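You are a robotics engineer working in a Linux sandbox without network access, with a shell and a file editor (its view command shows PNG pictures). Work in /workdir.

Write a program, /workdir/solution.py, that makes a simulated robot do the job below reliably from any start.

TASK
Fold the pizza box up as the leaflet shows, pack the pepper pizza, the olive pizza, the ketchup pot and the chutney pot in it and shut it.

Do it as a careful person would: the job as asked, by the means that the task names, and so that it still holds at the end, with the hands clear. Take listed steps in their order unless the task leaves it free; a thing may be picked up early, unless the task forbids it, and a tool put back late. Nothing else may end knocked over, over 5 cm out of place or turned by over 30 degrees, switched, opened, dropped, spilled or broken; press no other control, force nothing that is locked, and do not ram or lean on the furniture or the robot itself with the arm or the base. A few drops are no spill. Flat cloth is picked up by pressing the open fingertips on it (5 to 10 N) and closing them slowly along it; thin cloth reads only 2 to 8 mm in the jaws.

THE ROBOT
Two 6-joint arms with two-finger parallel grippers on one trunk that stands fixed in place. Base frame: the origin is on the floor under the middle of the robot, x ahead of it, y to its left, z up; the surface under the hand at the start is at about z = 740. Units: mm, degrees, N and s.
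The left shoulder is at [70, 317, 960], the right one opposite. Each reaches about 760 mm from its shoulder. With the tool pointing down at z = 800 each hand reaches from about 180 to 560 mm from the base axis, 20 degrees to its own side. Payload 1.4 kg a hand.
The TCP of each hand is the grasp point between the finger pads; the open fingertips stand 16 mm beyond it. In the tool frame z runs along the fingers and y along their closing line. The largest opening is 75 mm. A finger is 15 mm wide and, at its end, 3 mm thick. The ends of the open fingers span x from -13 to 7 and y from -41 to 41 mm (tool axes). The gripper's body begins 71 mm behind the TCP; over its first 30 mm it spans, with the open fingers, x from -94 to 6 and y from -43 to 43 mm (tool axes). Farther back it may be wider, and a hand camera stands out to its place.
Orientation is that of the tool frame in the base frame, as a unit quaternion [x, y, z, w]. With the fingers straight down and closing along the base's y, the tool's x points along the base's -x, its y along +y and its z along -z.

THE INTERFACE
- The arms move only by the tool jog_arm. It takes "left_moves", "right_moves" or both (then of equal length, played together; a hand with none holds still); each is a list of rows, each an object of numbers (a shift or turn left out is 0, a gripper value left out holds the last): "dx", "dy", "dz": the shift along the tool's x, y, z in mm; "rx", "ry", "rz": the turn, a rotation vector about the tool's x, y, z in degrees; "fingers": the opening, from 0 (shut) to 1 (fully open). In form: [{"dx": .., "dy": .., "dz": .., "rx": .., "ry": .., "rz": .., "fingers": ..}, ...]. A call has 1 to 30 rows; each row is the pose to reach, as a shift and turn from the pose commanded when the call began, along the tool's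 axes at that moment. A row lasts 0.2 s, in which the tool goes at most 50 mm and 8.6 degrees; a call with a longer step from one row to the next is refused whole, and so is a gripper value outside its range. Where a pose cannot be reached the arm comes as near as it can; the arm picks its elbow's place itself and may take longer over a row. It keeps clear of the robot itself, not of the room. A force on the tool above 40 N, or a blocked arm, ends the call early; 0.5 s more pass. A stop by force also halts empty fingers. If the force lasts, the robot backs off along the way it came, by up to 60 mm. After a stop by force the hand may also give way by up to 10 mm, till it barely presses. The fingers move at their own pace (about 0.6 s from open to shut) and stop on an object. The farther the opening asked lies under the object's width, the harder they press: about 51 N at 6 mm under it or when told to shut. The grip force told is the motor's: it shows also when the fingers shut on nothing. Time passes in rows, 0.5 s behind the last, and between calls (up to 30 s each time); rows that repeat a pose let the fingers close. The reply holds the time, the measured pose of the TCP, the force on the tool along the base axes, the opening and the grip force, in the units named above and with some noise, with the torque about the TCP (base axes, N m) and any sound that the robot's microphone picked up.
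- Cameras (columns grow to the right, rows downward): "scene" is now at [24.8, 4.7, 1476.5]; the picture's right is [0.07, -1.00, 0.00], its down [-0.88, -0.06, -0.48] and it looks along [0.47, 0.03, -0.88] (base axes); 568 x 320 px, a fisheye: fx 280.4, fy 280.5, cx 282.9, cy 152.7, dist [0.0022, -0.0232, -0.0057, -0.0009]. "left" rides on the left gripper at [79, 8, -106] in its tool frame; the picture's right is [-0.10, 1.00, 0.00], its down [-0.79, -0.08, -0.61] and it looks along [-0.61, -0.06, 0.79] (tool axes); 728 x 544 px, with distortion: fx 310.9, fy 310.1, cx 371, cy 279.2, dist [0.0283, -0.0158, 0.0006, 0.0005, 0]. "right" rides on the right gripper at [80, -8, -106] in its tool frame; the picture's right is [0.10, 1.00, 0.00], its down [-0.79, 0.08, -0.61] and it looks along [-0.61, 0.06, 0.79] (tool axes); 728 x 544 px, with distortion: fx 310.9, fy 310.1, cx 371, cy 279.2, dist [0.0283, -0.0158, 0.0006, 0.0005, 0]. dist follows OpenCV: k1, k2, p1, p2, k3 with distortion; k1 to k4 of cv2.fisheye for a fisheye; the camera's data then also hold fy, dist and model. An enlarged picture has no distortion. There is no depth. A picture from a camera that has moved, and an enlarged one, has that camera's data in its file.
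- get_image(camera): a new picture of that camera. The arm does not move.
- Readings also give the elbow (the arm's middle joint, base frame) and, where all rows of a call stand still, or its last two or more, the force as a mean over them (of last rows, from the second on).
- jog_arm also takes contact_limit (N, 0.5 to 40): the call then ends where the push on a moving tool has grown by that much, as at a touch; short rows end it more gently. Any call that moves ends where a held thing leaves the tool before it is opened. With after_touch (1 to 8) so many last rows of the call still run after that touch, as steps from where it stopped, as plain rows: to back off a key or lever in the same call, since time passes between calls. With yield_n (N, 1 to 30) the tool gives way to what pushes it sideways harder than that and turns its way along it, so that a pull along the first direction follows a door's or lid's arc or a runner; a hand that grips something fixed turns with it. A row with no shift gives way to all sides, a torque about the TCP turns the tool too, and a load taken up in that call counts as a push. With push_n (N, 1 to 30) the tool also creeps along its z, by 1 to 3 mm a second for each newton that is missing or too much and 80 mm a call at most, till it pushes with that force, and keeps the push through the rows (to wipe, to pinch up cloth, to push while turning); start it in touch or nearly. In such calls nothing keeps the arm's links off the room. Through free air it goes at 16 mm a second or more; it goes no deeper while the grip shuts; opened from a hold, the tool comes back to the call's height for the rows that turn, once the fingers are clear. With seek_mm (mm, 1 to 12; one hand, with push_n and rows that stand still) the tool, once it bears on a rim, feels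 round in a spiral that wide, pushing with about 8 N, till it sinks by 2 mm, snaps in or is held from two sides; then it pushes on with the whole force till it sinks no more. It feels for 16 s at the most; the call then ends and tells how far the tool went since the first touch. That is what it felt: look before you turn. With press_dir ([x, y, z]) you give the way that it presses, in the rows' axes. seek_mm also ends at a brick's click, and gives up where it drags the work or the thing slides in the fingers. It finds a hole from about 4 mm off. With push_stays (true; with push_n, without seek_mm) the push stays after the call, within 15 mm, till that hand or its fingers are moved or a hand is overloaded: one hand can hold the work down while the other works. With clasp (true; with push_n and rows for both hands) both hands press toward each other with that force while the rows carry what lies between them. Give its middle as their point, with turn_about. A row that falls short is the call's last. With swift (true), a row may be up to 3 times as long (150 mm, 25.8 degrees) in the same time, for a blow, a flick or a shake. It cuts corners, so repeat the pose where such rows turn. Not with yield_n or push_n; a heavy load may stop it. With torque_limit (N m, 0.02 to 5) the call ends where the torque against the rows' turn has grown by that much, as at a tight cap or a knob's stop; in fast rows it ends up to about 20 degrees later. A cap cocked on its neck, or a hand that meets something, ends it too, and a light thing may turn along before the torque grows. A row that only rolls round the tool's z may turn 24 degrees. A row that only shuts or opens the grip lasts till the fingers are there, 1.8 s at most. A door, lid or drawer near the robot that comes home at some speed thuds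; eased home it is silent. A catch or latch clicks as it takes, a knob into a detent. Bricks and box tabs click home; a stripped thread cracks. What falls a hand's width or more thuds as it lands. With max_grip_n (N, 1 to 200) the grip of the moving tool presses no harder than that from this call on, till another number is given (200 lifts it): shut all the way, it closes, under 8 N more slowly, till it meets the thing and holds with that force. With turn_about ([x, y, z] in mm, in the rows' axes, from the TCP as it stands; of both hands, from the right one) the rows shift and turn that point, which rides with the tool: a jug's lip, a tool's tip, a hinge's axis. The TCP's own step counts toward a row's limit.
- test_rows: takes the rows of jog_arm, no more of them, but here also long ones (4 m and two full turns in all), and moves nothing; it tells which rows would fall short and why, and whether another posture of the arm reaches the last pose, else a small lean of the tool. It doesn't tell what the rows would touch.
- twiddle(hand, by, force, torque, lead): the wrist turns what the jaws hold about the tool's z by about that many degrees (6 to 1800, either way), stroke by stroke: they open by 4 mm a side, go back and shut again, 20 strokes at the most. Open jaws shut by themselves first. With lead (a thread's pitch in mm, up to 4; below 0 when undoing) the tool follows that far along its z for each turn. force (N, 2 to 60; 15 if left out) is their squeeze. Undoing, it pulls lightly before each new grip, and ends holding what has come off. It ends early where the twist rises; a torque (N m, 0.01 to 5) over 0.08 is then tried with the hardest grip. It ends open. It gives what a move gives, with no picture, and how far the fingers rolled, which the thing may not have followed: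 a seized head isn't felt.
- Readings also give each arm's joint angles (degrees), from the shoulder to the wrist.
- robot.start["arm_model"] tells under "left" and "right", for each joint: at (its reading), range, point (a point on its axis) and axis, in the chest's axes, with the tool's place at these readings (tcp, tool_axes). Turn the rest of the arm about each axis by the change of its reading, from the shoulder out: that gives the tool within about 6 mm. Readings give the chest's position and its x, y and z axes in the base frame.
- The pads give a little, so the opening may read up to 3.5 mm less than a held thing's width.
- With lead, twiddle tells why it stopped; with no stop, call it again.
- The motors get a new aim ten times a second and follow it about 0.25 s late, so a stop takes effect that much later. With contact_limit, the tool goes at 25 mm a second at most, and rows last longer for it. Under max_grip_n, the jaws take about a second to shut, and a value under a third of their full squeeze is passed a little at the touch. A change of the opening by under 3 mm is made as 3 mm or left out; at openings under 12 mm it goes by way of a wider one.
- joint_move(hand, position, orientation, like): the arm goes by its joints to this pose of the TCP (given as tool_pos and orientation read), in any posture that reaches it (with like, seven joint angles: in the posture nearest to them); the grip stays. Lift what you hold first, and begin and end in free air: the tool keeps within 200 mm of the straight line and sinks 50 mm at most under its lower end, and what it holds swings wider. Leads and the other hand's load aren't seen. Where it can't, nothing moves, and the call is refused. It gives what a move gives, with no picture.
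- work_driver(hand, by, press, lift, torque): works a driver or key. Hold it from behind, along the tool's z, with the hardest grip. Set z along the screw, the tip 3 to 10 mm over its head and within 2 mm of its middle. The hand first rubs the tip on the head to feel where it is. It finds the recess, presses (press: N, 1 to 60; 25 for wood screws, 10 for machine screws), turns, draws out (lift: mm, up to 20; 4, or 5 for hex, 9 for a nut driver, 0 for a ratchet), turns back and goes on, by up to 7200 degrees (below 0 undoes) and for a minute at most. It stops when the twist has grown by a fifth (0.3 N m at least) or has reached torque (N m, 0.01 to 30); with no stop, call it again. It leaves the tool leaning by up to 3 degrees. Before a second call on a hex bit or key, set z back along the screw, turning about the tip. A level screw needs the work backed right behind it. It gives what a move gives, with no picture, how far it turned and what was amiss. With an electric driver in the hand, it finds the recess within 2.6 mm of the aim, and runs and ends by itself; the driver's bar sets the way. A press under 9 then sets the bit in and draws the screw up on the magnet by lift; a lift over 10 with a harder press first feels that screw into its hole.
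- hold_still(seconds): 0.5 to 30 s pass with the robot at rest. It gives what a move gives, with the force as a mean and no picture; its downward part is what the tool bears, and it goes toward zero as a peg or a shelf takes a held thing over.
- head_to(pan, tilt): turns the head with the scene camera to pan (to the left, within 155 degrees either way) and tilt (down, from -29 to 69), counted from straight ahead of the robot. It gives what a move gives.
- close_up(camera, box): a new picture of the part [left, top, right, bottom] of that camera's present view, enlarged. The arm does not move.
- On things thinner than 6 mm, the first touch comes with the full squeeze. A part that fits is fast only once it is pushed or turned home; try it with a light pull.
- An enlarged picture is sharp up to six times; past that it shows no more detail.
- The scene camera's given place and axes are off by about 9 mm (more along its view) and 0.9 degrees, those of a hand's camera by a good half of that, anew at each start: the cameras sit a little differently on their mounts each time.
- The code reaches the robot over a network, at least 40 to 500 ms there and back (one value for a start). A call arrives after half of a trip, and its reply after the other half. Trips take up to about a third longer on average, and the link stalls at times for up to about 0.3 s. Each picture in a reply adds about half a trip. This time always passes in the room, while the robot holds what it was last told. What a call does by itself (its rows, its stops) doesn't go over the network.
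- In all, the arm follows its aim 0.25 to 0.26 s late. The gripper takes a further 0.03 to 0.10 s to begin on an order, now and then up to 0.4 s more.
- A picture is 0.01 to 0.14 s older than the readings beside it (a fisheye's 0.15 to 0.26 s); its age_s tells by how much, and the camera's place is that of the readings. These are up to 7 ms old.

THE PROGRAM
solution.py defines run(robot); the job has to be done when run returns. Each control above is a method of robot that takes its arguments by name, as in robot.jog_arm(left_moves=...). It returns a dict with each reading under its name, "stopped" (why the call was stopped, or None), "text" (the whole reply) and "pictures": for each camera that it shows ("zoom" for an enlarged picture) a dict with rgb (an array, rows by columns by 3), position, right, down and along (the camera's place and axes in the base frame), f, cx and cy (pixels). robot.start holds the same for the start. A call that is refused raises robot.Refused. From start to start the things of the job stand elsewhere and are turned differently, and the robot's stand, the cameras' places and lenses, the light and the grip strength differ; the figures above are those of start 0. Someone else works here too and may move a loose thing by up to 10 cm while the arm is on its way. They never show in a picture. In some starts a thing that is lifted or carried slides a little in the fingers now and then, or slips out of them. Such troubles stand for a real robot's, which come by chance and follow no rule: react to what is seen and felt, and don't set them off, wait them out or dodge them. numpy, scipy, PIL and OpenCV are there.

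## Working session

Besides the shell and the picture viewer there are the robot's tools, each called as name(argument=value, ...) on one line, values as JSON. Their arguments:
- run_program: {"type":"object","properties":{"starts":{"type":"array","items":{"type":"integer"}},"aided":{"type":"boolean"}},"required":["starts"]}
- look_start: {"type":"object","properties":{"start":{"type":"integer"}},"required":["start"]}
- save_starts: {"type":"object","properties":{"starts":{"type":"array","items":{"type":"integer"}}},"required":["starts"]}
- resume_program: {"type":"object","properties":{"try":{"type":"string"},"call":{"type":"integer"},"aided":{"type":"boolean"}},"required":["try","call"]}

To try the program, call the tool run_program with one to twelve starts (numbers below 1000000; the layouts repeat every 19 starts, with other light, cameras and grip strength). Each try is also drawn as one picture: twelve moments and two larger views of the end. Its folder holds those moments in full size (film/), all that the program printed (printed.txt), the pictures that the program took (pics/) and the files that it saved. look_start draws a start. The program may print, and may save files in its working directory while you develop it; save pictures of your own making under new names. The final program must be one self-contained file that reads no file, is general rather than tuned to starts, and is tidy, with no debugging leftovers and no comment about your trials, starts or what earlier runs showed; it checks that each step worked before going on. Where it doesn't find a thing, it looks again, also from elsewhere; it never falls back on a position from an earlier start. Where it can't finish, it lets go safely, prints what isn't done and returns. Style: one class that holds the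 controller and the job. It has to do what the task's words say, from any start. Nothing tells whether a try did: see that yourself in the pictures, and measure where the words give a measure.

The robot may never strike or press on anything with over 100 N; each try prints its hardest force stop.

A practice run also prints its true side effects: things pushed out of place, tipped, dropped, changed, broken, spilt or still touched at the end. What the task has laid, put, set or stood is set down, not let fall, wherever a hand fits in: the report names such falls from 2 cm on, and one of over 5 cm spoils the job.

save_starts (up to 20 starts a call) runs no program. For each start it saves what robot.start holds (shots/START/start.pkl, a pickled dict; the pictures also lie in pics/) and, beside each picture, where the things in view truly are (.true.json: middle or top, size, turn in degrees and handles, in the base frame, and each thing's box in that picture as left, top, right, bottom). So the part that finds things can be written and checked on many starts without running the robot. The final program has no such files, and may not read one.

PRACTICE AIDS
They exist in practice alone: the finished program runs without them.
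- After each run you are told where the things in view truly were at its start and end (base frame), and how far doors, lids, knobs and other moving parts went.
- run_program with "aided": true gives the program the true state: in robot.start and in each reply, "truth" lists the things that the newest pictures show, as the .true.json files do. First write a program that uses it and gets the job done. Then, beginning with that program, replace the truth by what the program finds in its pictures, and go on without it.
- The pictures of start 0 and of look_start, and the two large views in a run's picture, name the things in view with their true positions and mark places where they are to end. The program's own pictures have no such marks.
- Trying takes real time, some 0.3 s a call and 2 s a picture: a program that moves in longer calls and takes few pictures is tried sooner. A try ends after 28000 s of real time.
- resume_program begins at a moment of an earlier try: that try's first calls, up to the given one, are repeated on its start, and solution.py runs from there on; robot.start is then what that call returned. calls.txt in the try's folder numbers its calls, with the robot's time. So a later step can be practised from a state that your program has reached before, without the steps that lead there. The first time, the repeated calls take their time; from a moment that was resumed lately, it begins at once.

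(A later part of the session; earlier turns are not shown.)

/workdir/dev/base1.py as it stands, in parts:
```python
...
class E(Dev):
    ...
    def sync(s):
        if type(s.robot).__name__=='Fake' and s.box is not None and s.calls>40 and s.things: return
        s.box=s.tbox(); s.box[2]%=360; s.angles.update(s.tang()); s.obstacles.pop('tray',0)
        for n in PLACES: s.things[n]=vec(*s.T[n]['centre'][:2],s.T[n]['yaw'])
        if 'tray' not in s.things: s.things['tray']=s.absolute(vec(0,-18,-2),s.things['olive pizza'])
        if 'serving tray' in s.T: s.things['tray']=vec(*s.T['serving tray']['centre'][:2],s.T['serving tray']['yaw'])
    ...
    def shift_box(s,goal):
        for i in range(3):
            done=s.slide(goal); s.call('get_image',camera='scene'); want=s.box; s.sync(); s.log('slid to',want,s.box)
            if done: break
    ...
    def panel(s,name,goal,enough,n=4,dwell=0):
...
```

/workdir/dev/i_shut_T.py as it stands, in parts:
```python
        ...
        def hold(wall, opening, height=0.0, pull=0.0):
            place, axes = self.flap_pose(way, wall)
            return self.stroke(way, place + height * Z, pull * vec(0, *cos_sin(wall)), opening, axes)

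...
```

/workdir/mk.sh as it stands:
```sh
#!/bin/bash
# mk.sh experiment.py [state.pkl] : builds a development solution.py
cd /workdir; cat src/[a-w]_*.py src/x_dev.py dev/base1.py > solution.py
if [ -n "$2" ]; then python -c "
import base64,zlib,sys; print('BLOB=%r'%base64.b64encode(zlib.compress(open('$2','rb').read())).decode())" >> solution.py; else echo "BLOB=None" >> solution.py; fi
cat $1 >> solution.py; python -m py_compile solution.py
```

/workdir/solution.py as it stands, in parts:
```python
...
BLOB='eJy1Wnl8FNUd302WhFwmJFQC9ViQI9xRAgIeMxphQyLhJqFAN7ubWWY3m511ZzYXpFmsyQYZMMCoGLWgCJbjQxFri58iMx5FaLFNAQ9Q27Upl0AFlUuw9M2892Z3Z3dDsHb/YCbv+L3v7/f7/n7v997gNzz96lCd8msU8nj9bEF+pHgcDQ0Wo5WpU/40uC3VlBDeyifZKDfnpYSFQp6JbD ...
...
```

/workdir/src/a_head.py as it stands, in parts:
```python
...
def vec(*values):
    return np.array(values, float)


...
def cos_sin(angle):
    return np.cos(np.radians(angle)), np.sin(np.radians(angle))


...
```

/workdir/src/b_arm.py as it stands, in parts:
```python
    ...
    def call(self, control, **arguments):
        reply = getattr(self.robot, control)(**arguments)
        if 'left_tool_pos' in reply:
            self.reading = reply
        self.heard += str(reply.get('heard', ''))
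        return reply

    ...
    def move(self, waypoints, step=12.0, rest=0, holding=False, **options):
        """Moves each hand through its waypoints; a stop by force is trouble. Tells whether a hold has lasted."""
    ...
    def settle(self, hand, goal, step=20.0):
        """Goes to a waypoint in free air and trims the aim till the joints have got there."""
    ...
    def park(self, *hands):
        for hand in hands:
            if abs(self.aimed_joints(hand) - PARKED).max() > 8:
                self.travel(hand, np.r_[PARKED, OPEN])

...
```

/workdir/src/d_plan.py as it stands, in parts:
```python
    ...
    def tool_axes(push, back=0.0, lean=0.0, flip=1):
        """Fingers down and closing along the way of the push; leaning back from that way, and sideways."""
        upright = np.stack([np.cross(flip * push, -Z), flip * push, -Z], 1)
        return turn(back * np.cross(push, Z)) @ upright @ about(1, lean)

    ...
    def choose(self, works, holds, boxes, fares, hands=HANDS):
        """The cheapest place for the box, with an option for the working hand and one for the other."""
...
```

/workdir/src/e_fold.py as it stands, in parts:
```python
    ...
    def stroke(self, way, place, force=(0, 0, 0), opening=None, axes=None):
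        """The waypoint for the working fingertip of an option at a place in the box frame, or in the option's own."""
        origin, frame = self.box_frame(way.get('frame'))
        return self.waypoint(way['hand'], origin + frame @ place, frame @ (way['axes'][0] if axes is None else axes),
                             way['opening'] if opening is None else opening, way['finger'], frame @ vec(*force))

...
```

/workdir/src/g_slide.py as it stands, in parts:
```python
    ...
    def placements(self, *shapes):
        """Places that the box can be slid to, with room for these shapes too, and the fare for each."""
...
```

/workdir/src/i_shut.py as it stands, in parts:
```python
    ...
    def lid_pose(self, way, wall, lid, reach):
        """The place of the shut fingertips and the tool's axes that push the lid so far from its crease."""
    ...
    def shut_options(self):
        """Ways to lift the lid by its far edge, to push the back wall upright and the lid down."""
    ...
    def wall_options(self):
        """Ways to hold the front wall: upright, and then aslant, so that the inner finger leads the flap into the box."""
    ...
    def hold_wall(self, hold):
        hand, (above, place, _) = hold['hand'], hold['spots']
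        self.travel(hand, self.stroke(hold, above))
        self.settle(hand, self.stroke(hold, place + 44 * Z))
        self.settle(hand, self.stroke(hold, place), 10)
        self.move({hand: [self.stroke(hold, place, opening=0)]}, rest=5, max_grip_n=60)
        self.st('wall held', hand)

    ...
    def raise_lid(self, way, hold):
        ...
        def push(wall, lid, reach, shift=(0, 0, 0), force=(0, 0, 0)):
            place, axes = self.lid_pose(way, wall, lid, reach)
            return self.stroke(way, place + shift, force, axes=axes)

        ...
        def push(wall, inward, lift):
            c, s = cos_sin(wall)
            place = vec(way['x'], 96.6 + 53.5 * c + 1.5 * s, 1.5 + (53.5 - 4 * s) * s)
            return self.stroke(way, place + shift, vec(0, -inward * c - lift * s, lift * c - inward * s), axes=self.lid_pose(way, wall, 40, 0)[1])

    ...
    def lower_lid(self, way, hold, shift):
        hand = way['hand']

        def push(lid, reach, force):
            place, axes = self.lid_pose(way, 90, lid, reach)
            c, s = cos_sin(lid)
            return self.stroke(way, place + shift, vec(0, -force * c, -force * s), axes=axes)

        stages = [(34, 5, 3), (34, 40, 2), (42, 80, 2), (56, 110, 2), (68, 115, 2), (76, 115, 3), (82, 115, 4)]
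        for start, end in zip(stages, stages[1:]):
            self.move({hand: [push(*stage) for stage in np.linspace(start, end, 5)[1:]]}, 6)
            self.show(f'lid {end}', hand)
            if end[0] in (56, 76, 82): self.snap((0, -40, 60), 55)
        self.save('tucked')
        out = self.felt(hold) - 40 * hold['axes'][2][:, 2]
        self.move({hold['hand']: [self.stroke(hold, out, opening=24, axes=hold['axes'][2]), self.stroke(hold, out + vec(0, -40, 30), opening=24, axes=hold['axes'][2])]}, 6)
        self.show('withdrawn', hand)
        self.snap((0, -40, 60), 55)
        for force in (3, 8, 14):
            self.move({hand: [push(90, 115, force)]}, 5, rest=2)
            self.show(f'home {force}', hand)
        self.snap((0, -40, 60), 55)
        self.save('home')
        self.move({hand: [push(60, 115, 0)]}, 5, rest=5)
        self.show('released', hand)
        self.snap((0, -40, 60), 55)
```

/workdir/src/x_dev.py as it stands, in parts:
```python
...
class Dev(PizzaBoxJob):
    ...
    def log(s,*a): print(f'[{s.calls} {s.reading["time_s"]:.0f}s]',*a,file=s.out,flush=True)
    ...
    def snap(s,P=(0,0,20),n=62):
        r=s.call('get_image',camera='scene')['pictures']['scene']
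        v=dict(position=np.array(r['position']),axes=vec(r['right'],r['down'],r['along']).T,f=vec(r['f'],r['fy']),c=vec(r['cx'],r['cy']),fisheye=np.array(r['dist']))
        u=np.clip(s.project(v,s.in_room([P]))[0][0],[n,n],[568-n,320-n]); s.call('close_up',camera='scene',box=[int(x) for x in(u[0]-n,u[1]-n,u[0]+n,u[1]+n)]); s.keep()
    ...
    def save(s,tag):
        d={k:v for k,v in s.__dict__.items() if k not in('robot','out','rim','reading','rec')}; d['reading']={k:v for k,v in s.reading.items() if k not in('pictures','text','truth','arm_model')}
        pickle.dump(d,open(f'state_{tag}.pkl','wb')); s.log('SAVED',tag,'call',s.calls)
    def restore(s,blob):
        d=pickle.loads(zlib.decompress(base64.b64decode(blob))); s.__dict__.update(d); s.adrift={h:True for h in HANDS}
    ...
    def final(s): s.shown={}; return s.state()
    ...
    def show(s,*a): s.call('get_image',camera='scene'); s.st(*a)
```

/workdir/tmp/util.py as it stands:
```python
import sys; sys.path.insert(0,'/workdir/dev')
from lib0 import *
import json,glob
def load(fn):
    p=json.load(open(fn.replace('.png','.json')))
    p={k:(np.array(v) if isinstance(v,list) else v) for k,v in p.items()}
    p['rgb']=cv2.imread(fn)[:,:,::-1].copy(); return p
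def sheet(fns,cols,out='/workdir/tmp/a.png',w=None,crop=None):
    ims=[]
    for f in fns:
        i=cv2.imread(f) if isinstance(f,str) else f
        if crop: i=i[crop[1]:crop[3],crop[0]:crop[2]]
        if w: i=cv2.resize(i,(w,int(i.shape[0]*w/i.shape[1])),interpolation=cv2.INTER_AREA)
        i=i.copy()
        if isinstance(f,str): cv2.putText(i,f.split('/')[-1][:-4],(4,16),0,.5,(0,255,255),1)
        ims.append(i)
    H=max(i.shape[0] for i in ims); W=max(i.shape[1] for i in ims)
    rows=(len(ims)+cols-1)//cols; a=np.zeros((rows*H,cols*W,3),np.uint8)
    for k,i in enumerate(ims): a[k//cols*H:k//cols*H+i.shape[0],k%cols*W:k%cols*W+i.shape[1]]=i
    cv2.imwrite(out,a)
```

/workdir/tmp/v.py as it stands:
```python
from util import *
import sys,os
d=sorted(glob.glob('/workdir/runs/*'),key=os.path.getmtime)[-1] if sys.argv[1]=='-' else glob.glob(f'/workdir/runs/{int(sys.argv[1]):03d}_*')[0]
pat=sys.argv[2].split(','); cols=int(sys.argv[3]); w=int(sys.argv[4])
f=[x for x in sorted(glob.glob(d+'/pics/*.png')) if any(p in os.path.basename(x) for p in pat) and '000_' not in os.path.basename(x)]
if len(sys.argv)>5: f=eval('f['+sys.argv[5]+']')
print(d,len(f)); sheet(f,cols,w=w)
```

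View /workdir/tmp/a.png

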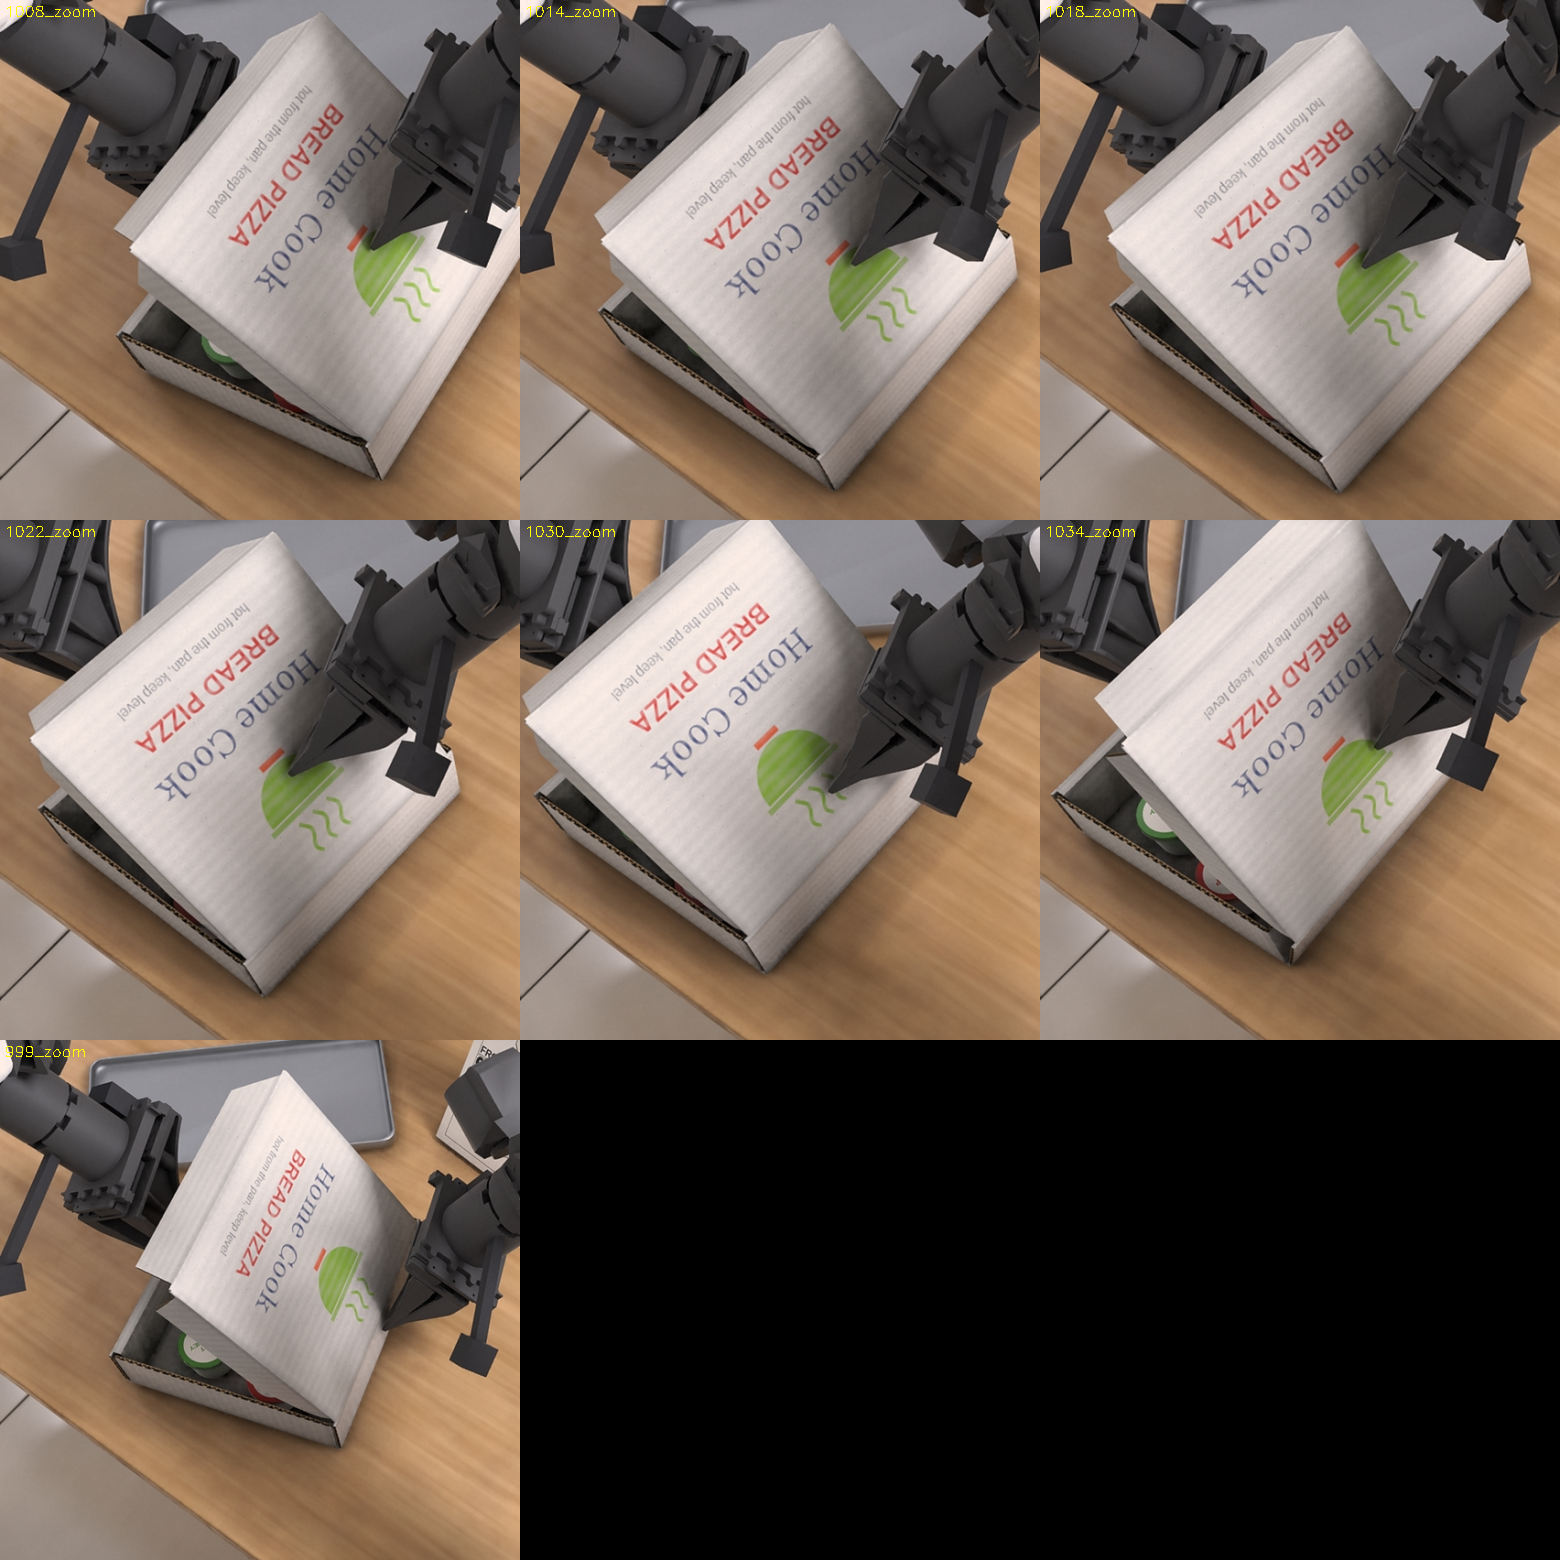

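```bash
cd /workdir; cat tmp/l; tmp/l 037 | grep -v '   B' | cut -c1-130 | tail -90; cat dev/g9.py
```

```text
#!/bin/bash
python /workdir/tmp/lg.py "$@" | sed -E 's/^\[([0-9]+) [0-9]+s\]/\1/; s/ tip / /; s/np.float64//g; s/array//g; s/; the commanded pose is now the measured one//' | cut -c1-200
530 to 70 t38 w53 r [-47.3 308.7 4.1] F [-0.6 0.5 19.9] w 48.9 g 0.0 B[-45.7 346.5 35]
532 rest r [-42.8 304.6 11.6] F [-3 -3.1 -3.9] w 75.1 g 0.0
540 squeeze d27 h0 t-2 w69 r [-45.7 308.4 1] F [1.4 2.6 23.8] w 64.0 g 7.3 box[445 21 136] B[-45 372.4 -0]
541 to 13 t5 w64 r [-45.8 308.9 1.2] F [1.4 4.6 24] w 62.1 g 12.8 F=11 B[-46 370.7 7.4]
542 to 26 t13 w62 r [-46.2 310.9 2] F [1.9 2.3 21.8] w 58.6 g 9.3 F=24 B[-46.5 367.6 17.1]
543 to 41 t23 w60 r [-46.3 313 3.4] F [1.3 3.7 18.1] w 54.3 g 5.9 F=37 B[-46.5 362.4 26]
544 to 58 t33 w55 r [-46.2 314.6 4.3] F [3.1 6.1 13.4] w 48.6 g 0.1 F=18 B[-45.3 354.1 32.5]
545 to 70 t38 w53 r [-45.7 314 4.7] F [1.9 6.1 13.8] w 48.6 g 0.0 B[-44.2 350.8 36.4]
547 rest r [-41.7 304 10.5] F [-0.7 -1.3 -3.2] w 75.1 g 0.1 box[448 26 136]
556 squeeze d29 h13 t-2 w69 r [-48.2 306.6 0.7] F [-0.1 -1.1 20.5] w 64.3 g 10.0 box[446 23 136] B[-46.5 370.9 -0.5]
557 to 32 t6 w63 r [-48.9 306.1 1.1] F [2.3 4.2 24.3] w 62.1 g 7.9 F=31 B[-49.7 367.8 7.8]
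558 to 48 t15 w60 r [-48.9 307.6 2.1] F [1 2.5 22.2] w 57.2 g 9.3 F=46 B[-49.5 362.9 16.8]
559 to 65 t24 w57 r [-49.1 307.8 2.7] F [-0.4 1 22.6] w 54.0 g 0.1 F=59 B[-49.5 356.7 25.6]
560 to 85 t35 w51 r [-49.2 309.4 3.8] F [0.7 2 18.5] w 48.9 g 0.0 F=72 B[-48.9 348.8 32.8]
561 to 106 t38 w39 r [-50.7 317 5.4] F [2.7 7.4 14.4] w 37.0 g 4.4 F=60 box[452 32 137] B[-50.1 344.7 29.9]
562 to 129 t43 w23 r [-49 316.6 7] F [2.9 9.4 16] w 34.8 g 12.2 F=66 B[-49.2 340.3 32.5]
563 dwell r [-49 316.7 7] F [0.9 6.7 14.4] w 34.8 g 11.5
565 rest r [-45.9 301.6 11.3] F [-3 -3.6 -3.4] w 74.5 g 0.0 F=35 box[457 39 137]
576 squeeze d33 h21 t0 w68 r [-44.7 301.1 0.6] F [1.6 1.2 25.7] w 63.2 g 0.5 B[-44.4 364.3 0.4]
577 to 51 t8 w63 r [-44.9 300.1 0.7] F [0.3 3.3 29.1] w 59.9 g 0.0 F=47 B[-45.3 359.5 8.3]
578 to 69 t17 w58 r [-44.7 299.8 1.8] F [-0.8 -0.6 28.2] w 56.4 g 0.1 F=61 B[-44.6 353.9 17.7]
579 to 89 t25 w50 r [-44.2 300.4 2.4] F [-1.2 -1.9 27.8] w 47.8 g 0.0 F=81 B[-43.8 343.7 22.6]
580 to 110 t33 w38 r [-44 301.2 3.4] F [-2 -3.3 25.6] w 37.8 g 0.0 F=101 box[457 38 137] B[-43.3 332.7 24.3]
581 to 134 t43 w24 r [-44.7 302 4.3] F [-1.8 -4.3 22.3] w 20.8 g 0.1 F=128 B[-44 317 18.8]
582 to 151 t46 w17 r [-44.5 303.7 4.2] F [-3.4 -3.6 19.9] w 14.3 g 0.0 F=138 box[456 38 137] B[-44.1 313.3 14.8]
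583 dwell r [-44.4 303.7 4.3] F [-4.4 -5.9 18.8] w 14.3 g 0.2
585 rest r [-43.3 301.8 9.8] F [-2.6 -3.5 -3.5] w 75.1 g 0.1 F=82 box[458 41 137]
588 SAVED flap call 588
589 plan 0.0 right {'flip': 1, 'lean': 0} x [0 1 0] z [0 0 -1] hold None cpu 0.0
598 squeeze d27 h0 t-2 w69 r [-72.8 250.9 0.2] F [1.5 2.8 25.7] w 66.4 g 16.5 box[458 40 137] B[-139.2 250.5 -2.5]
599 to 13 t5 w66 r [-71.7 250.6 0.5] F [-3.7 -1.3 23] w 65.6 g 12.9 LW=12 B[-137.1 250.2 5.9]
600 to 26 t14 w65 r [-70.8 251.1 0.4] F [-1.8 -1 23.4] w 62.9 g 0.0 LW=5 B[-132.1 250.5 14.4]
601 to 41 t23 w62 r [-70.9 251.3 0.6] F [-0.7 -0.3 22.8] w 55.6 g 0.1 box[459 39 137] B[-122.5 250.5 21.2]
602 to 58 t34 w58 r [-70.5 251.7 0.6] F [-2.1 0.4 22.9] w 51.3 g 0.1 B[-114 250.8 27.8]
603 to 70 t38 w55 r [-70.7 252 0.7] F [-1.4 3.3 24.2] w 51.3 g 0.0 B[-111.5 251.5 31.9]
605 rest r [-70.2 248.5 7.9] F [-1.1 0.2 -4.5] w 74.8 g 0.1 box[459 40 137]
610 UNSETTLED right [1.4 3 -1.3] q [17.7 35.8 110.6 35.7 87.8 -30] lack [-0 -0.3 -0.1 -0.4 -0 0.6] trim [0.2 0 0.1 0.2 0.4 0.1] F 
613 squeeze d27 h4 t-2 w69 r [-69.7 255.2 0.2] F [-2.3 -2 25.2] w 68.0 g 10.7 B[-137.6 254.4 -2.7]
614 to 18 t5 w67 r [-69.3 255.3 0.4] F [-2.3 -2 25.2] w 67.5 g 8.0 LW=15 B[-136.5 254.7 7]
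615 to 32 t14 w65 r [-68.4 256.2 0.3] F [-2.4 -1.7 23.5] w 65.6 g 8.6 LW=30 B[-132.1 255.5 15.9]
616 to 48 t24 w62 r [-68.9 256.8 0.3] F [-2.6 -0.7 23.1] w 61.8 g 7.9 LW=46 B[-125.5 256 25.1]
617 to 65 t35 w58 r [-72.1 255.9 1.2] F [-5.4 2.2 19.6] w 53.7 g 6.1 LW=60 box[459 40 136] B[-116 255.3 32]
618 to 71 t38 w56 r [-72.7 255.6 1.2] F [-6.5 -0.4 16.6] w 51.3 g 3.8 LW=63 box[459 41 136] B[-112.9 255.3 33.1]
620 rest r [-68.4 255.3 8.9] F [0.2 -1.6 -3.6] w 75.1 g 0.1 LW=30 box[458 42 136]
628 squeeze d32 h21 t-2 w69 r [-63.7 253.7 0.5] F [-2.2 -1.7 23.9] w 68.3 g 9.9 LW=32 B[-131.9 253 -1.9]
629 to 45 t6 w65 r [-63.2 254.2 0.3] F [-3.2 -2.8 25.1] w 62.1 g 1.3 LW=53 B[-125 253.6 6.1]
630 to 62 t14 w60 r [-61.8 255.1 0.1] F [-3 -1.5 24.6] w 58.9 g 0.1 LW=66 B[-119 254.3 14]
631 to 81 t23 w53 r [-61.6 254.9 0.5] F [-2.8 0.2 26.5] w 52.1 g 0.1 LW=83 B[-109.9 254.1 20.1]
632 to 102 t32 w42 r [-62.2 254.8 0.5] F [-3.1 -1.6 26.8] w 40.8 g 0.1 LW=104 B[-97 254.2 21.7]
633 to 125 t38 w28 r [-63.6 254.9 1] F [-0.3 0 22.3] w 24.0 g 0.0 LW=131 B[-82.6 254.7 15.6]
634 to 150 t46 w17 r [-64.9 254 1.5] F [-3.3 5.4 22.2] w 13.8 g 0.0 LW=151 B[-74.4 253.9 11.6]
635 dwell r [-64.7 254.2 1.6] F [-2.7 3.2 19.8] w 15.4 g 0.1 LW=147
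637 rest r [-61.5 252.3 8.9] F [0.6 -4.1 -4.4] w 75.1 g 0.2 LW=86 box[458 43 136]
640 SAVED left_wing call 640
641 placements 112 ((1.5699999999999998), ([458., 73., 151])) cpu 0.2
655 slid l [100.2 -1.2 32.5] F [-5.9 0.5 4.4] w 2.4 g 25.0 box[461 72 150]
657 slid to [458 73 151] [461 72 150]
657 plan 0.0 right {'flip': -1, 'lean': 0} x [0 1 0] z [0 0 -1] hold None cpu 0.4
667 squeeze d27 h0 t-2 w69 r [75.6 218.5 1.1] F [0.8 4.5 21] w 64.8 g 11.9 box[459 73 150] B[140.4 218.3 -0.6]
668 to 13 t5 w64 r [74.4 218.3 1.3] F [3.5 3.1 21.3] w 64.3 g 8.3 RW=12 B[138.4 217.9 7.7]
669 to 27 t14 w63 r [74 217.6 1.7] F [4.9 3.7 20.2] w 62.9 g 10.5 RW=26 B[135 217.1 17.1]
670 to 42 t23 w60 r [74.5 216.7 2.1] F [6.2 5.8 18.3] w 54.3 g 0.1 RW=10 B[124.7 216 22.9]
671 to 59 t34 w56 r [73.1 216.8 2.6] F [7.9 3.1 18.6] w 50.2 g 0.0 B[115.2 216.3 30]
672 to 71 t38 w54 r [73 217.1 2.7] F [7.9 2 19.1] w 50.0 g 0.0 B[112.6 217 33.3]
674 rest r [67.7 214.9 11.1] F [1.6 1 -0.3] w 75.1 g 0.0 box[461 73 150]
682 squeeze d27 h7 t-2 w69 r [77.1 223.3 0.8] F [-1.1 1.5 25.9] w 65.3 g 7.0 box[459 74 150] B[142.4 223.4 -0.8]
683 to 23 t6 w64 r [76 223.2 1.2] F [2.6 2.4 24.7] w 61.8 g 7.4 RW=22 box[458 75 150] B[137.5 223 7.6]
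684 to 38 t15 w62 r [75.4 222.7 1.7] F [3.2 1.6 24.7] w 59.7 g 7.6 RW=36 B[133 222.5 17.2]
685 to 54 t24 w59 r [76.8 222 1.6] F [4.3 1.6 26.1] w 54.3 g 6.1 RW=51 B[125.9 221.7 24.6]
686 to 73 t35 w54 r [77.1 222.2 2.3] F [6.1 -0.1 22.9] w 50.5 g 0.2 RW=66 B[117.9 221.7 32]
687 to 79 t38 w52 r [78.2 222 2.5] F [6.2 -0.3 21.1] w 48.3 g 5.6 box[459 75 150] B[115.5 221.7 33.2]
689 rest r [73.6 221.5 8.9] F [-1 -2.3 -4.3] w 74.8 g 0.1 RW=33 box[461 75 151]
697 squeeze d33 h22 t-1 w69 r [67.2 218.2 1.1] F [-0.4 -0 18.5] w 64.0 g 6.8 RW=35 box[460 75 151] B[131.2 217.8 -0.3]
698 to 49 t7 w64 r [66.1 218.1 1.1] F [2.4 2.9 24.3] w 61.3 g 0.2 RW=49 B[127 217.4 7.6]
699 to 66 t15 w59 r [65.3 217.6 1.3] F [3.6 1.3 26.5] w 57.8 g 0.0 RW=63 B[121.2 216.8 16.1]
700 to 85 t24 w51 r [64.5 217.2 1.5] F [4.3 2.1 27.3] w 51.0 g 0.1 RW=81 B[111.3 216.6 21.7]
701 to 107 t32 w40 r [63.9 217.1 2] F [3.3 1 25.9] w 40.0 g 0.1 RW=102 B[98.1 216.7 22.7]
702 to 130 t42 w26 r [63.8 217.4 2.5] F [3.1 -2.6 24.8] w 24.6 g 0.1 RW=128 B[82.2 217.3 18.8]
703 to 147 t45 w19 r [64.9 217.3 2.8] F [3 -3 23.4] w 17.3 g 0.0 RW=141 B[77 217.4 15.1]
704 dwell r [64.9 217.3 2.8] F [2.1 -3.8 22.7] w 17.3 g 0.0
706 rest r [64.8 216.6 10] F [-1.9 -2.4 -3.2] w 74.5 g 0.1 RW=82
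715 squeeze d49 h12 t25 w68 r [48 219.6 2] F [1.3 1.3 21.8] w 62.6 g 0.1 RW=86 B[105 220.1 27.7]
716 to 103 t32 w56 r [47.1 220.1 1.6] F [2.9 -0.3 27.2] w 54.5 g 0.1 RW=101 B[94 220.6 29.5]
717 to 126 t36 w41 r [47.4 219.9 1.9] F [0.7 -1.3 27.7] w 38.3 g 0.1 RW=125 B[78.7 220.2 23.9]
718 to 151 t31 w27 r [49.7 219.3 2.1] F [-3.2 -3.4 25.5] w 27.5 g 0.0 RW=146 B[73 220.2 16.8]
719 to 156 t29 w25 r [49.6 219.4 2.1] F [-2.4 -1.2 26.2] w 24.0 g 0.0 RW=153 B[70.5 220.1 13.8]
720 dwell r [49.6 219.4 2] F [-1.1 -1.5 25.4] w 24.0 g 0.1
722 rest r [49.6 218.9 12.7] F [-1.3 -1.8 -3.4] w 75.1 g 0.1 RW=92
725 SAVED right_wing call 725

def run(robot):
    s=E(robot); s.restore(BLOB)
    try:
        s.panel('flap',172,92,n=6,dwell=10)
        s.panel('left wing',150,83,n=5,dwell=10); s.panel('right wing',150,83,n=5,dwell=10)
    except Trouble as e: print('TROUBLE',e)
    print(s.final())
```

```bash
cd /workdir; python - <<'E'
s=open('src/i_shut.py').read()
i=s.index("        self.move({hand: [push(60, 115, 0)]}, 5, rest=5)\n")
s=s[:i]+'''        for wait in (0, 1, 4):
            for _ in range(wait): self.call('hold_still', seconds=30)
            self.move({hand: [push(45, 115, 0)]}, 5, rest=5)
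            self.show(f'released {wait}', hand)
            if wait != 1: self.snap((0, -40, 60), 55)
            if wait < 4: self.move({hand: [push(lid, 115, 0) for lid in (60, 75, 90)] + [push(90, 115, 8)]}, 5, rest=2); self.show('again', hand)
'''
open('src/i_shut.py','w').write(s)
E
cat > dev/h7.py <<'E'
def run(robot):
    s=E(robot); s.restore(BLOB); s.sync()
    s.panel('left wing',160,94,n=2,dwell=10); s.panel('right wing',158,94,n=2,dwell=10)
    o=s.shut_options(); c=s.wall_options(); sh=[{**s.angles,'lid':a} for a in(15,30,50,75)]
    b,f=s.placements(*sh); r=s.choose(o,c,b,f,['right']); s.log('plan',r[:2])
    if abs(r[1]-s.box).max()>1: s.shift_box(r[1])
    s.save('packed')
    r=s.choose(o,c,s.box[None],np.zeros(1),['right']); w=r[2]; h=r[3]; s.log('plan',r[:2],{k:r[2][k] for k in('hand','x','lean','flip','back')},h['spots'][0],h['axes'][0][:,2])
    s.park(w['hand']); s.w=w; s.h=h
    s.hold_wall(h); s.save('caged')
    try: s.raise_lid(w,h)
    except Trouble as e: print(e)
    s.save('lowered'); print(s.final())
E
./mk.sh dev/h7.py runs/050_start8/state_packed.pkl; cd tmp; python fake.py 8 | tail -2
```

```text
[1034 1786s] SAVED lowered call 1034
LBE=86 LS=91 LW=86 RFE=90 RBE=85 RS=90 RW=92 FW=90 WT=81 LFE=90 IW=98 F=82 box[468.  76. 151.]
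```

resume_program(try="050_start8", call=868, aided=true)

```text
start 8: the program ran to its end; ended at 1947 s after 146 calls; force stops 0; side effects: box back is still touched; picture: runs/053_start8/film.png
truly, at the start (base frame, mm): pizza box middle [340.0, -9.0, 741.0], turned 137.0 degrees; pepper pizza middle [720.0, -13.0, 755.0], turned 178.0 degrees; pizza box inside top [338.0, -10.0, 743.0], turned 137.0 degrees; olive pizza middle [719.0, 73.0, 755.0], turned -178.0 degrees; ketchup pot middle [757.0, 181.0, 760.0], turned -180.0 degrees; chutney pot middle [681.0, 181.0, 760.0], turned -180.0 degrees; pizza box back wall middle [256.0, -98.0, 741.0], turned to -0.0 degrees (shut 90.0, open 0.0); pizza box left back ear middle [349.0, -184.0, 741.0], turned to 0.0 degrees (shut 90.0, open 0.0); pizza box left side middle [432.0, -96.0, 741.0], turned to 0.0 degrees (shut 90.0, open 0.0); pizza box lid middle [177.0, -183.0, 741.0], turned to 0.0 degrees (shut 90.0, open 0.0); pizza box left lid wing middle [259.0, -265.0, 741.0], turned to 0.0 degrees (shut 90.0, open 0.0); pizza box right front ear middle [331.0, 167.0, 741.0], turned to -0.0 degrees (shut 90.0, open 0.0); pizza box right back ear middle [164.0, -11.0, 741.0], turned to 0.0 degrees (shut 90.0, open 0.0); pizza box right side middle [247.0, 77.0, 741.0], turned to 0.0 degrees (shut 90.0, open 0.0); pizza box right lid wing middle [89.0, -106.0, 741.0], turned to 0.0 degrees (shut 90.0, open 0.0); box leaflet middle [530.0, -304.0, 873.0], turned -144.0 degrees
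truly, at the end (base frame, mm): pizza box middle [528.0, 133.0, 788.0], turned 138.0 degrees; pepper pizza middle [542.0, 139.0, 796.0], turned 138.0 degrees; pizza box inside top [527.0, 132.0, 790.0], turned 138.0 degrees; olive pizza middle [578.0, 170.0, 775.0], turned 138.0 degrees; ketchup pot middle [487.0, 204.0, 790.0], turned 119.0 degrees; chutney pot middle [521.0, 229.0, 772.0], turned 102.0 degrees; pizza box back wall middle [463.0, 69.0, 853.0], turned to 59.9 degrees (shut 90.0, open 0.0); pizza box wall top middle [598.0, 212.0, 796.0], turned to 86.1 degrees (shut 90.0, open 0.0); pizza box right front ear middle [539.0, 251.0, 768.0], turned to 89.6 degrees (shut 90.0, open 0.0); pizza box inner wall middle [590.0, 201.0, 775.0], turned to 93.1 degrees (shut 90.0, open 0.0); pizza box left back ear middle [528.0, 31.0, 855.0], turned to 88.2 degrees (shut 90.0, open 0.0); pizza box front wall middle [595.0, 205.0, 772.0], turned to 89.4 degrees (shut 90.0, open 0.0); pizza box lid middle [484.0, 104.0, 958.0], turned to 34.2 degrees (shut 90.0, open 0.0); pizza box right back ear middle [419.0, 129.0, 844.0], turned to 87.5 degrees (shut 90.0, open 0.0); pizza box right side middle [458.0, 210.0, 803.0], turned to 89.5 degrees (shut 90.0, open 0.0); pizza box left lid wing middle [567.0, 55.0, 959.0], turned to 98.8 degrees (shut 90.0, open 0.0)
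truly, parts that move: pizza box back wall turns from 90 (shut) to 0 (open) degrees: -0 at the start, -0 to 91.4 on the way, 59.9 at the end; pizza box left back ear turns from 90 (shut) to 0 (open) degrees: 0 at the start, 0 to 113.7 on the way, 88.2 at the end; pizza box left side turns from 90 (shut) to 0 (open) degrees: 0 at the start, 0 to 91.5 on the way, 90.8 at the end; pizza box lid turns from 90 (shut) to 0 (open) degrees: 0 at the start, 0 to 66.4 on the way, 34.2 at the end; pizza box left lid wing turns from 90 (shut) to 0 (open) degrees: 0 at the start, 0 to 165.2 on the way, 98.8 at the end; pizza box right front ear turns from 90 (shut) to 0 (open) degrees: -0 at the start, -0 to 90 on the way, 89.6 at the end; pizza box right back ear turns from 90 (shut) to 0 (open) degrees: 0 at the start, 0 to 113.7 on the way, 87.5 at the end; pizza box right side turns from 90 (shut) to 0 (open) degrees: 0 at the start, 0 to 90 on the way, 89.5 at the end
BW=60 LBE=88 LS=91 L=34 LW=99 RFE=90 RBE=88 RS=90 RW=97 FW=89 WT=86 LFE=90 IW=93 F=82 box[528. 133. 138.] tilt24
```

```bash
cd /workdir; tmp/l 053 | cut -c1-125; cd tmp; python v.py 53 zoom 3 420 -6:
```

```text
869 plan 0.02 right {'flip': 1, 'lean': 0} x [0 1 0] z [0 0 -1] hold None cpu 0.0
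882 squeeze d49 h12 t27 w66 r [-43.7 222.7 0.1] F [-0.9 0.9 21.9] w 59.1 g 0.1 LW=98 box[468 76 151] B[-97.3 222.8 24.9]
883 to 107 t33 w54 r [-42.3 225.4 -1.3] F [-0.6 1.9 26.2] w 50.5 g 0.0 LW=112 B[-85.4 225.1 24.9]
884 to 130 t36 w38 r [-43.1 225.9 -1.2] F [-1.9 -0.8 25.1] w 38.6 g 0.0 LW=130 B[-74.7 225.8 20.9]
885 to 156 t29 w25 r [-46.1 225.3 -0.3] F [1.1 -1.7 21.3] w 24.0 g 0.0 LW=156 B[-67 225.9 11.3]
886 to 166 t20 w22 r [-45.9 224 -0.3] F [0.5 0.1 24.5] w 20.0 g 0.1 LW=165 B[-64.7 224.5 6.6]
887 dwell r [-45.5 224.1 -0.5] F [-0.5 0.2 24.5] w 20.2 g 0.1
889 rest r [-43.6 222.2 8.9] F [-0.1 -0 -4.1] w 74.5 g 0.0 LW=99
892 SAVED left_wing call 892
893 plan 0.07 right {'flip': -1, 'lean': 0} x [0 1 0] z [0 0 -1] hold None cpu 0.0
901 squeeze d49 h12 t29 w63 r [51 221.4 1.6] F [-1.7 -2.1 25.3] w 58.3 g 0.0 box[468 77 151] B[102.3 222.4 29.4]
902 to 114 t35 w49 r [50.3 221.9 1.9] F [0.5 -3.8 27.9] w 48.6 g 0.1 RW=109 B[90.4 222.7 29.4]
903 to 138 t36 w34 r [51.2 221.2 2] F [0.4 -2 26.3] w 32.9 g 0.0 RW=133 B[78 222.1 21.1]
904 to 164 t22 w22 r [53.5 221.3 1.5] F [-3.4 -1.8 25.2] w 20.0 g 0.1 RW=162 B[71.9 222.1 9.3]
905 dwell r [53.3 221.2 1.4] F [-1.7 -1.1 25.4] w 20.0 g 0.0
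907 rest r [54.2 222.1 9.6] F [-1.7 -2.5 -2.8] w 75.1 g 0.0 RW=97
910 SAVED right_wing call 910
910 plan ((0.9358329358098427), ([468., 77., 151]))
910 SAVED packed call 910
910 plan ((0.9358329358098427), ([468., 77., 151])) {'hand': 'right', 'x': 0, 'lean': 12, 'flip': 1, 'back': 24} [0 -93.2 95]
918 wall held l [-0.3 -93.6 19.2] F [-9 -0.7 2.6] w 8.6 g 58.1 WT=82 box[466 74 150]
918 SAVED caged call 918
922 KEY jog_arm the right forearm leant on something, up to 5 N 
924 4 r [-5.3 326.7 6.1] F [-3 2.2 -4.5] w 0.0 g 39.9 FW=90 F=85 box[468 78 151]
926 16 r [-5 322.6 33] F [-2.6 1.3 -4.9] w 0.0 g 39.2 L=5 box[469 79 151]
928 40 r [0.4 295.7 85.9] F [-2 9.8 -0.8] w 0.0 g 38.9 L=17 F=82 box[472 88 150] tilt1
930 60 r [10.7 221 146.8] F [-1.4 14.2 16.3] w 0.0 g 39.9 L=56 WT=86 IW=95 box[478 103 148] tilt1
932 75 r [2.2 179.9 110.1] F [3.7 5 1.1] w 0.0 g 39.2 L=61 box[470 83 150]
934 low r [0.4 159.7 27.7] F [3.1 5.5 2.7] w 0.0 g 39.6 BW=6 box[470 82 150]
937 crease r [-0.3 151.5 1.7] F [2.2 10.3 8.9] w 0.0 g 39.5 L=57 box[470 81 150]
939 SAVED crease call 939
941 pushed r [-6.9 138.7 6.2] F [0.5 9.3 -3.3] w 0.0 g 39.2 BW=10 L=66 box[469 78 150]
943 wall 16 r [-7 137.1 20.4] F [-4.8 2.5 -6.6] w 0.0 g 39.4 BW=27 L=44 box[467 76 150]
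945 wall 35 r [-8.4 129.9 34.4] F [0.2 4.4 -5] w 0.0 g 39.0 BW=48 L=32 box[466 73 150]
947 wall 54 r [-8.4 121.3 41.5] F [-0.1 3.5 -6.7] w 0.0 g 39.2 BW=62 LBE=88 RBE=88 box[466 72 150]
955 STOPPED stopped in row 1 (left hand): the held thing left the tool
955 KEY jog_arm stopped in row 1 (left hand) the held thing left the tool
960 slanted l [-2.3 -83.6 41.2] F [-2.9 -5 -0.5] w 21.9 g 4.2 BW=53 box[466 71 151] tilt5
962 wall 90 r [-4 104.8 38.5] F [4.2 10.1 1.9] w 0.0 g 39.5 BW=81 box[465 73 151] tilt3
964 SAVED upright call 964
965 STOPPED stopped in row 7 (left hand): the held thing left the tool
965 KEY jog_arm stopped in row 7 (left hand) the held thing left the tool
967 lid (34, 40, 2) r [-3.3 82.9 76.1] F [0.1 4.8 -4.6] w 0.0 g 39.5 BW=90 LBE=90 L=33 RBE=90 box[470 80 151] tilt8
969 lid (42, 80, 2) r [1 56.1 110.3] F [5.5 17.3 4.2] w 0.0 g 39.0 box[474 92 148] tilt20
971 lid (56, 110, 2) r [17.5 36.5 108.9] F [8 24.5 7] w 0.0 g 39.5 LBE=110 RBE=110 box[477 113 141] tilt19
975 lid (68, 115, 2) r [25.3 34.6 84.8] F [10.2 28.4 6.8] w 0.0 g 40.7 LBE=112 RBE=112 box[481 122 137] tilt11
977 lid (76, 115, 3) r [21.2 36.5 61] F [9.1 29.4 5.1] w 0.0 g 39.8 box[488 123 138] tilt4
981 lid (82, 115, 4) r [20 37.4 48.9] F [9.8 30.7 10.6] w 0.0 g 39.6 LBE=114 RBE=114 box[490 125 139]
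983 SAVED tucked call 983
985 withdrawn r [-0.2 -6.4 60.4] F [5.7 8.7 0.6] w 0.0 g 39.8 BW=85 LBE=89 RBE=89 IW=93 box[522 166 149] tilt5
989 home 3 r [-0.4 -15.1 53] F [2.5 5.2 4] w 0.0 g 40.2 box[528 173 147] tilt3
991 home 8 r [-2.4 -11.7 46.4] F [1.3 2.3 4.5] w 0.0 g 39.6 tilt4
993 home 14 r [-3 -10.6 43.4] F [-0.3 3.2 10.3] w 0.0 g 39.5 tilt5
995 SAVED home call 995
997 released 0 r [-2.8 13.6 133.4] F [-5.3 -6.5 -3.3] w 0.0 g 39.6 BW=62 RBE=88 box[518 136 142] tilt24
1001 again r [-2.4 -16.6 49.4] F [2.8 5.8 5.9] w 0.0 g 39.8 BW=86 RBE=89 box[544 167 138] tilt3
1004 released 1 r [-3.7 12 134.7] F [-4.8 -7.7 -3.8] w 0.0 g 40.2 BW=60 RBE=88 box[526 133 138] tilt25
1006 again r [-3.4 -16.7 49.7] F [-1.3 -3 5] w 0.0 g 40.2 BW=85 RBE=89 box[546 166 137] tilt3
1012 released 4 r [-5.2 12.3 134.2] F [-5.8 -8.8 -3.2] w 0.0 g 40.6 BW=60 RBE=88 box[528 133 138] tilt24
1014 SAVED lowered call 1014

/workdir/runs/053_start8 6
```

```bash
cd /workdir; python - <<'E'
s=open('src/i_shut.py').read()
a=s.index("        def push(lid, reach, force):\n"); b=s.index("        self.save('tucked')")
s=s[:a]+'''        def push(lid, reach, force, wall=90):
            place, axes = self.lid_pose(way, wall, lid, reach)
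            c, s = cos_sin(wall + lid)
            return self.stroke(way, place + shift, vec(0, -force * s, force * c), axes=axes)

        self.move({hand: [push(34, 0, -2, wall) for wall in (75, 60, 45)] + [push(0, 40, -2, 45)]}, 8)
        self.show('off', hand)
        self.settle(hold['hand'], self.stroke(hold, vec(0, -92, 42), opening=24, axes=self.tool_axes(Y, 40, hold['lean'], hold['flip'])), 6)
        self.settle(hand, push(22, 140, 0, 48))
        self.show('high', hand)
        self.snap((0, 0, 90), 70)
        self.save('high')
        stages = [(22, 140, 0, 48), (34, 138, 1, 58), (44, 132, 2, 70), (55, 126, 2, 82), (66, 120, 2, 90), (76, 117, 3, 90), (82, 115, 4, 90)]
        for start, end in zip(stages, stages[1:]):
            self.move({hand: [push(*stage) for stage in np.linspace(start, end, 5)[1:]]}, 6)
            self.show(f'lid {end}', hand)
            if end[0] in (55, 76, 82): self.snap((0, -40, 60), 55)
'''+s[b:]
s=s.replace("opening=24, axes=hold['axes'][2]","opening=24, axes=self.tool_axes(Y, 40, hold['lean'], hold['flip'])")
open('src/i_shut.py','w').write(s)
E
cat > dev/h6.py <<'E'
def run(robot):
    s=E(robot); s.restore(BLOB); s.box=vec(466,73,151)
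    try: s.lower_lid(s.w,s.h,vec(0,0,0))
    except Trouble as e: print(e)
    s.save('lowered'); print(s.final())
E
./mk.sh dev/h6.py runs/053_start8/state_upright.pkl; cd tmp; python fake.py 8 | tail -2
```

```text
[1025 1799s] SAVED lowered call 1025
BW=81 LBE=89 LS=91 L=31 LW=99 RFE=90 RBE=89 RS=90 RW=97 FW=90 WT=86 LFE=90 IW=94 F=82 box[465.  73. 151.] tilt3
```

resume_program(try="053_start8", call=964, aided=true)

```text
start 8: the program ran to its end; ended at 1962 s after 64 calls; force stops 0; side effects: box lid is still touched; picture: runs/054_start8/film.png
truly, at the start (base frame, mm): pizza box middle [340.0, -9.0, 741.0], turned 137.0 degrees; pepper pizza middle [720.0, -13.0, 755.0], turned 178.0 degrees; pizza box inside top [338.0, -10.0, 743.0], turned 137.0 degrees; olive pizza middle [719.0, 73.0, 755.0], turned -178.0 degrees; ketchup pot middle [757.0, 181.0, 760.0], turned -180.0 degrees; chutney pot middle [681.0, 181.0, 760.0], turned -180.0 degrees; pizza box back wall middle [256.0, -98.0, 741.0], turned to -0.0 degrees (shut 90.0, open 0.0); pizza box left back ear middle [349.0, -184.0, 741.0], turned to 0.0 degrees (shut 90.0, open 0.0); pizza box left side middle [432.0, -96.0, 741.0], turned to 0.0 degrees (shut 90.0, open 0.0); pizza box lid middle [177.0, -183.0, 741.0], turned to 0.0 degrees (shut 90.0, open 0.0); pizza box left lid wing middle [259.0, -265.0, 741.0], turned to 0.0 degrees (shut 90.0, open 0.0); pizza box right front ear middle [331.0, 167.0, 741.0], turned to -0.0 degrees (shut 90.0, open 0.0); pizza box right back ear middle [164.0, -11.0, 741.0], turned to 0.0 degrees (shut 90.0, open 0.0); pizza box right side middle [247.0, 77.0, 741.0], turned to 0.0 degrees (shut 90.0, open 0.0); pizza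 box right lid wing middle [89.0, -106.0, 741.0], turned to 0.0 degrees (shut 90.0, open 0.0); box leaflet middle [530.0, -304.0, 873.0], turned -144.0 degrees
truly, at the end (base frame, mm): pizza box middle [465.0, 94.0, 741.0], turned 151.0 degrees; pepper pizza middle [465.0, 51.0, 754.0], turned 151.0 degrees; pizza box inside top [464.0, 93.0, 743.0], turned 151.0 degrees; olive pizza middle [505.0, 116.0, 754.0], turned 152.0 degrees; ketchup pot middle [394.0, 103.0, 759.0], turned 147.0 degrees; chutney pot middle [429.0, 159.0, 759.0], turned 117.0 degrees; pizza box lid middle [441.0, 51.0, 858.0], turned to 57.4 degrees (shut 90.0, open 0.0); pizza box wall top middle [510.0, 177.0, 792.0], turned to 85.8 degrees (shut 90.0, open 0.0); pizza box lid flap middle [480.0, 123.0, 925.0], turned to 51.5 degrees (shut 90.0, open 0.0); pizza box left lid wing middle [533.0, 21.0, 848.0], turned to 96.8 degrees (shut 90.0, open 0.0); pizza box front wall middle [511.0, 179.0, 767.0], turned to 89.4 degrees (shut 90.0, open 0.0); pizza box inner wall middle [508.0, 173.0, 767.0], turned to 93.3 degrees (shut 90.0, open 0.0); pizza box right lid wing middle [365.0, 112.0, 847.0], turned to 91.0 degrees (shut 90.0, open 0.0); pizza box right front ear middle [446.0, 211.0, 766.0], turned to 89.6 degrees (shut 90.0, open 0.0); pizza box back wall middle [415.0, 4.0, 766.0], turned to 74.4 degrees (shut 90.0, open 0.0); pizza box left back ear middle [484.0, -23.0, 766.0], turned to 88.9 degrees (shut 90.0, open 0.0)
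truly, parts that move: pizza box back wall turns from 90 (shut) to 0 (open) degrees: -0 at the start, -0 to 90.5 on the way, 74.4 at the end; pizza box left back ear turns from 90 (shut) to 0 (open) degrees: 0 at the start, 0 to 90 on the way, 88.9 at the end; pizza box left side turns from 90 (shut) to 0 (open) degrees: 0 at the start, 0 to 91.5 on the way, 91 at the end; pizza box lid turns from 90 (shut) to 0 (open) degrees: 0 at the start, 0 to 87.8 on the way, 57.4 at the end; pizza box left lid wing turns from 90 (shut) to 0 (open) degrees: 0 at the start, 0 to 165.2 on the way, 96.8 at the end; pizza box right front ear turns from 90 (shut) to 0 (open) degrees: -0 at the start, -0 to 90 on the way, 89.6 at the end; pizza box right back ear turns from 90 (shut) to 0 (open) degrees: 0 at the start, 0 to 89 on the way, 85.4 at the end; pizza box right side turns from 90 (shut) to 0 (open) degrees: 0 at the start, 0 to 90 on the way, 89.9 at the end
BW=74 LBE=89 LS=91 L=57 LW=97 RFE=90 RBE=85 RS=90 RW=91 FW=89 WT=86 LFE=90 IW=93 F=52 box[465.  94. 151.]
```

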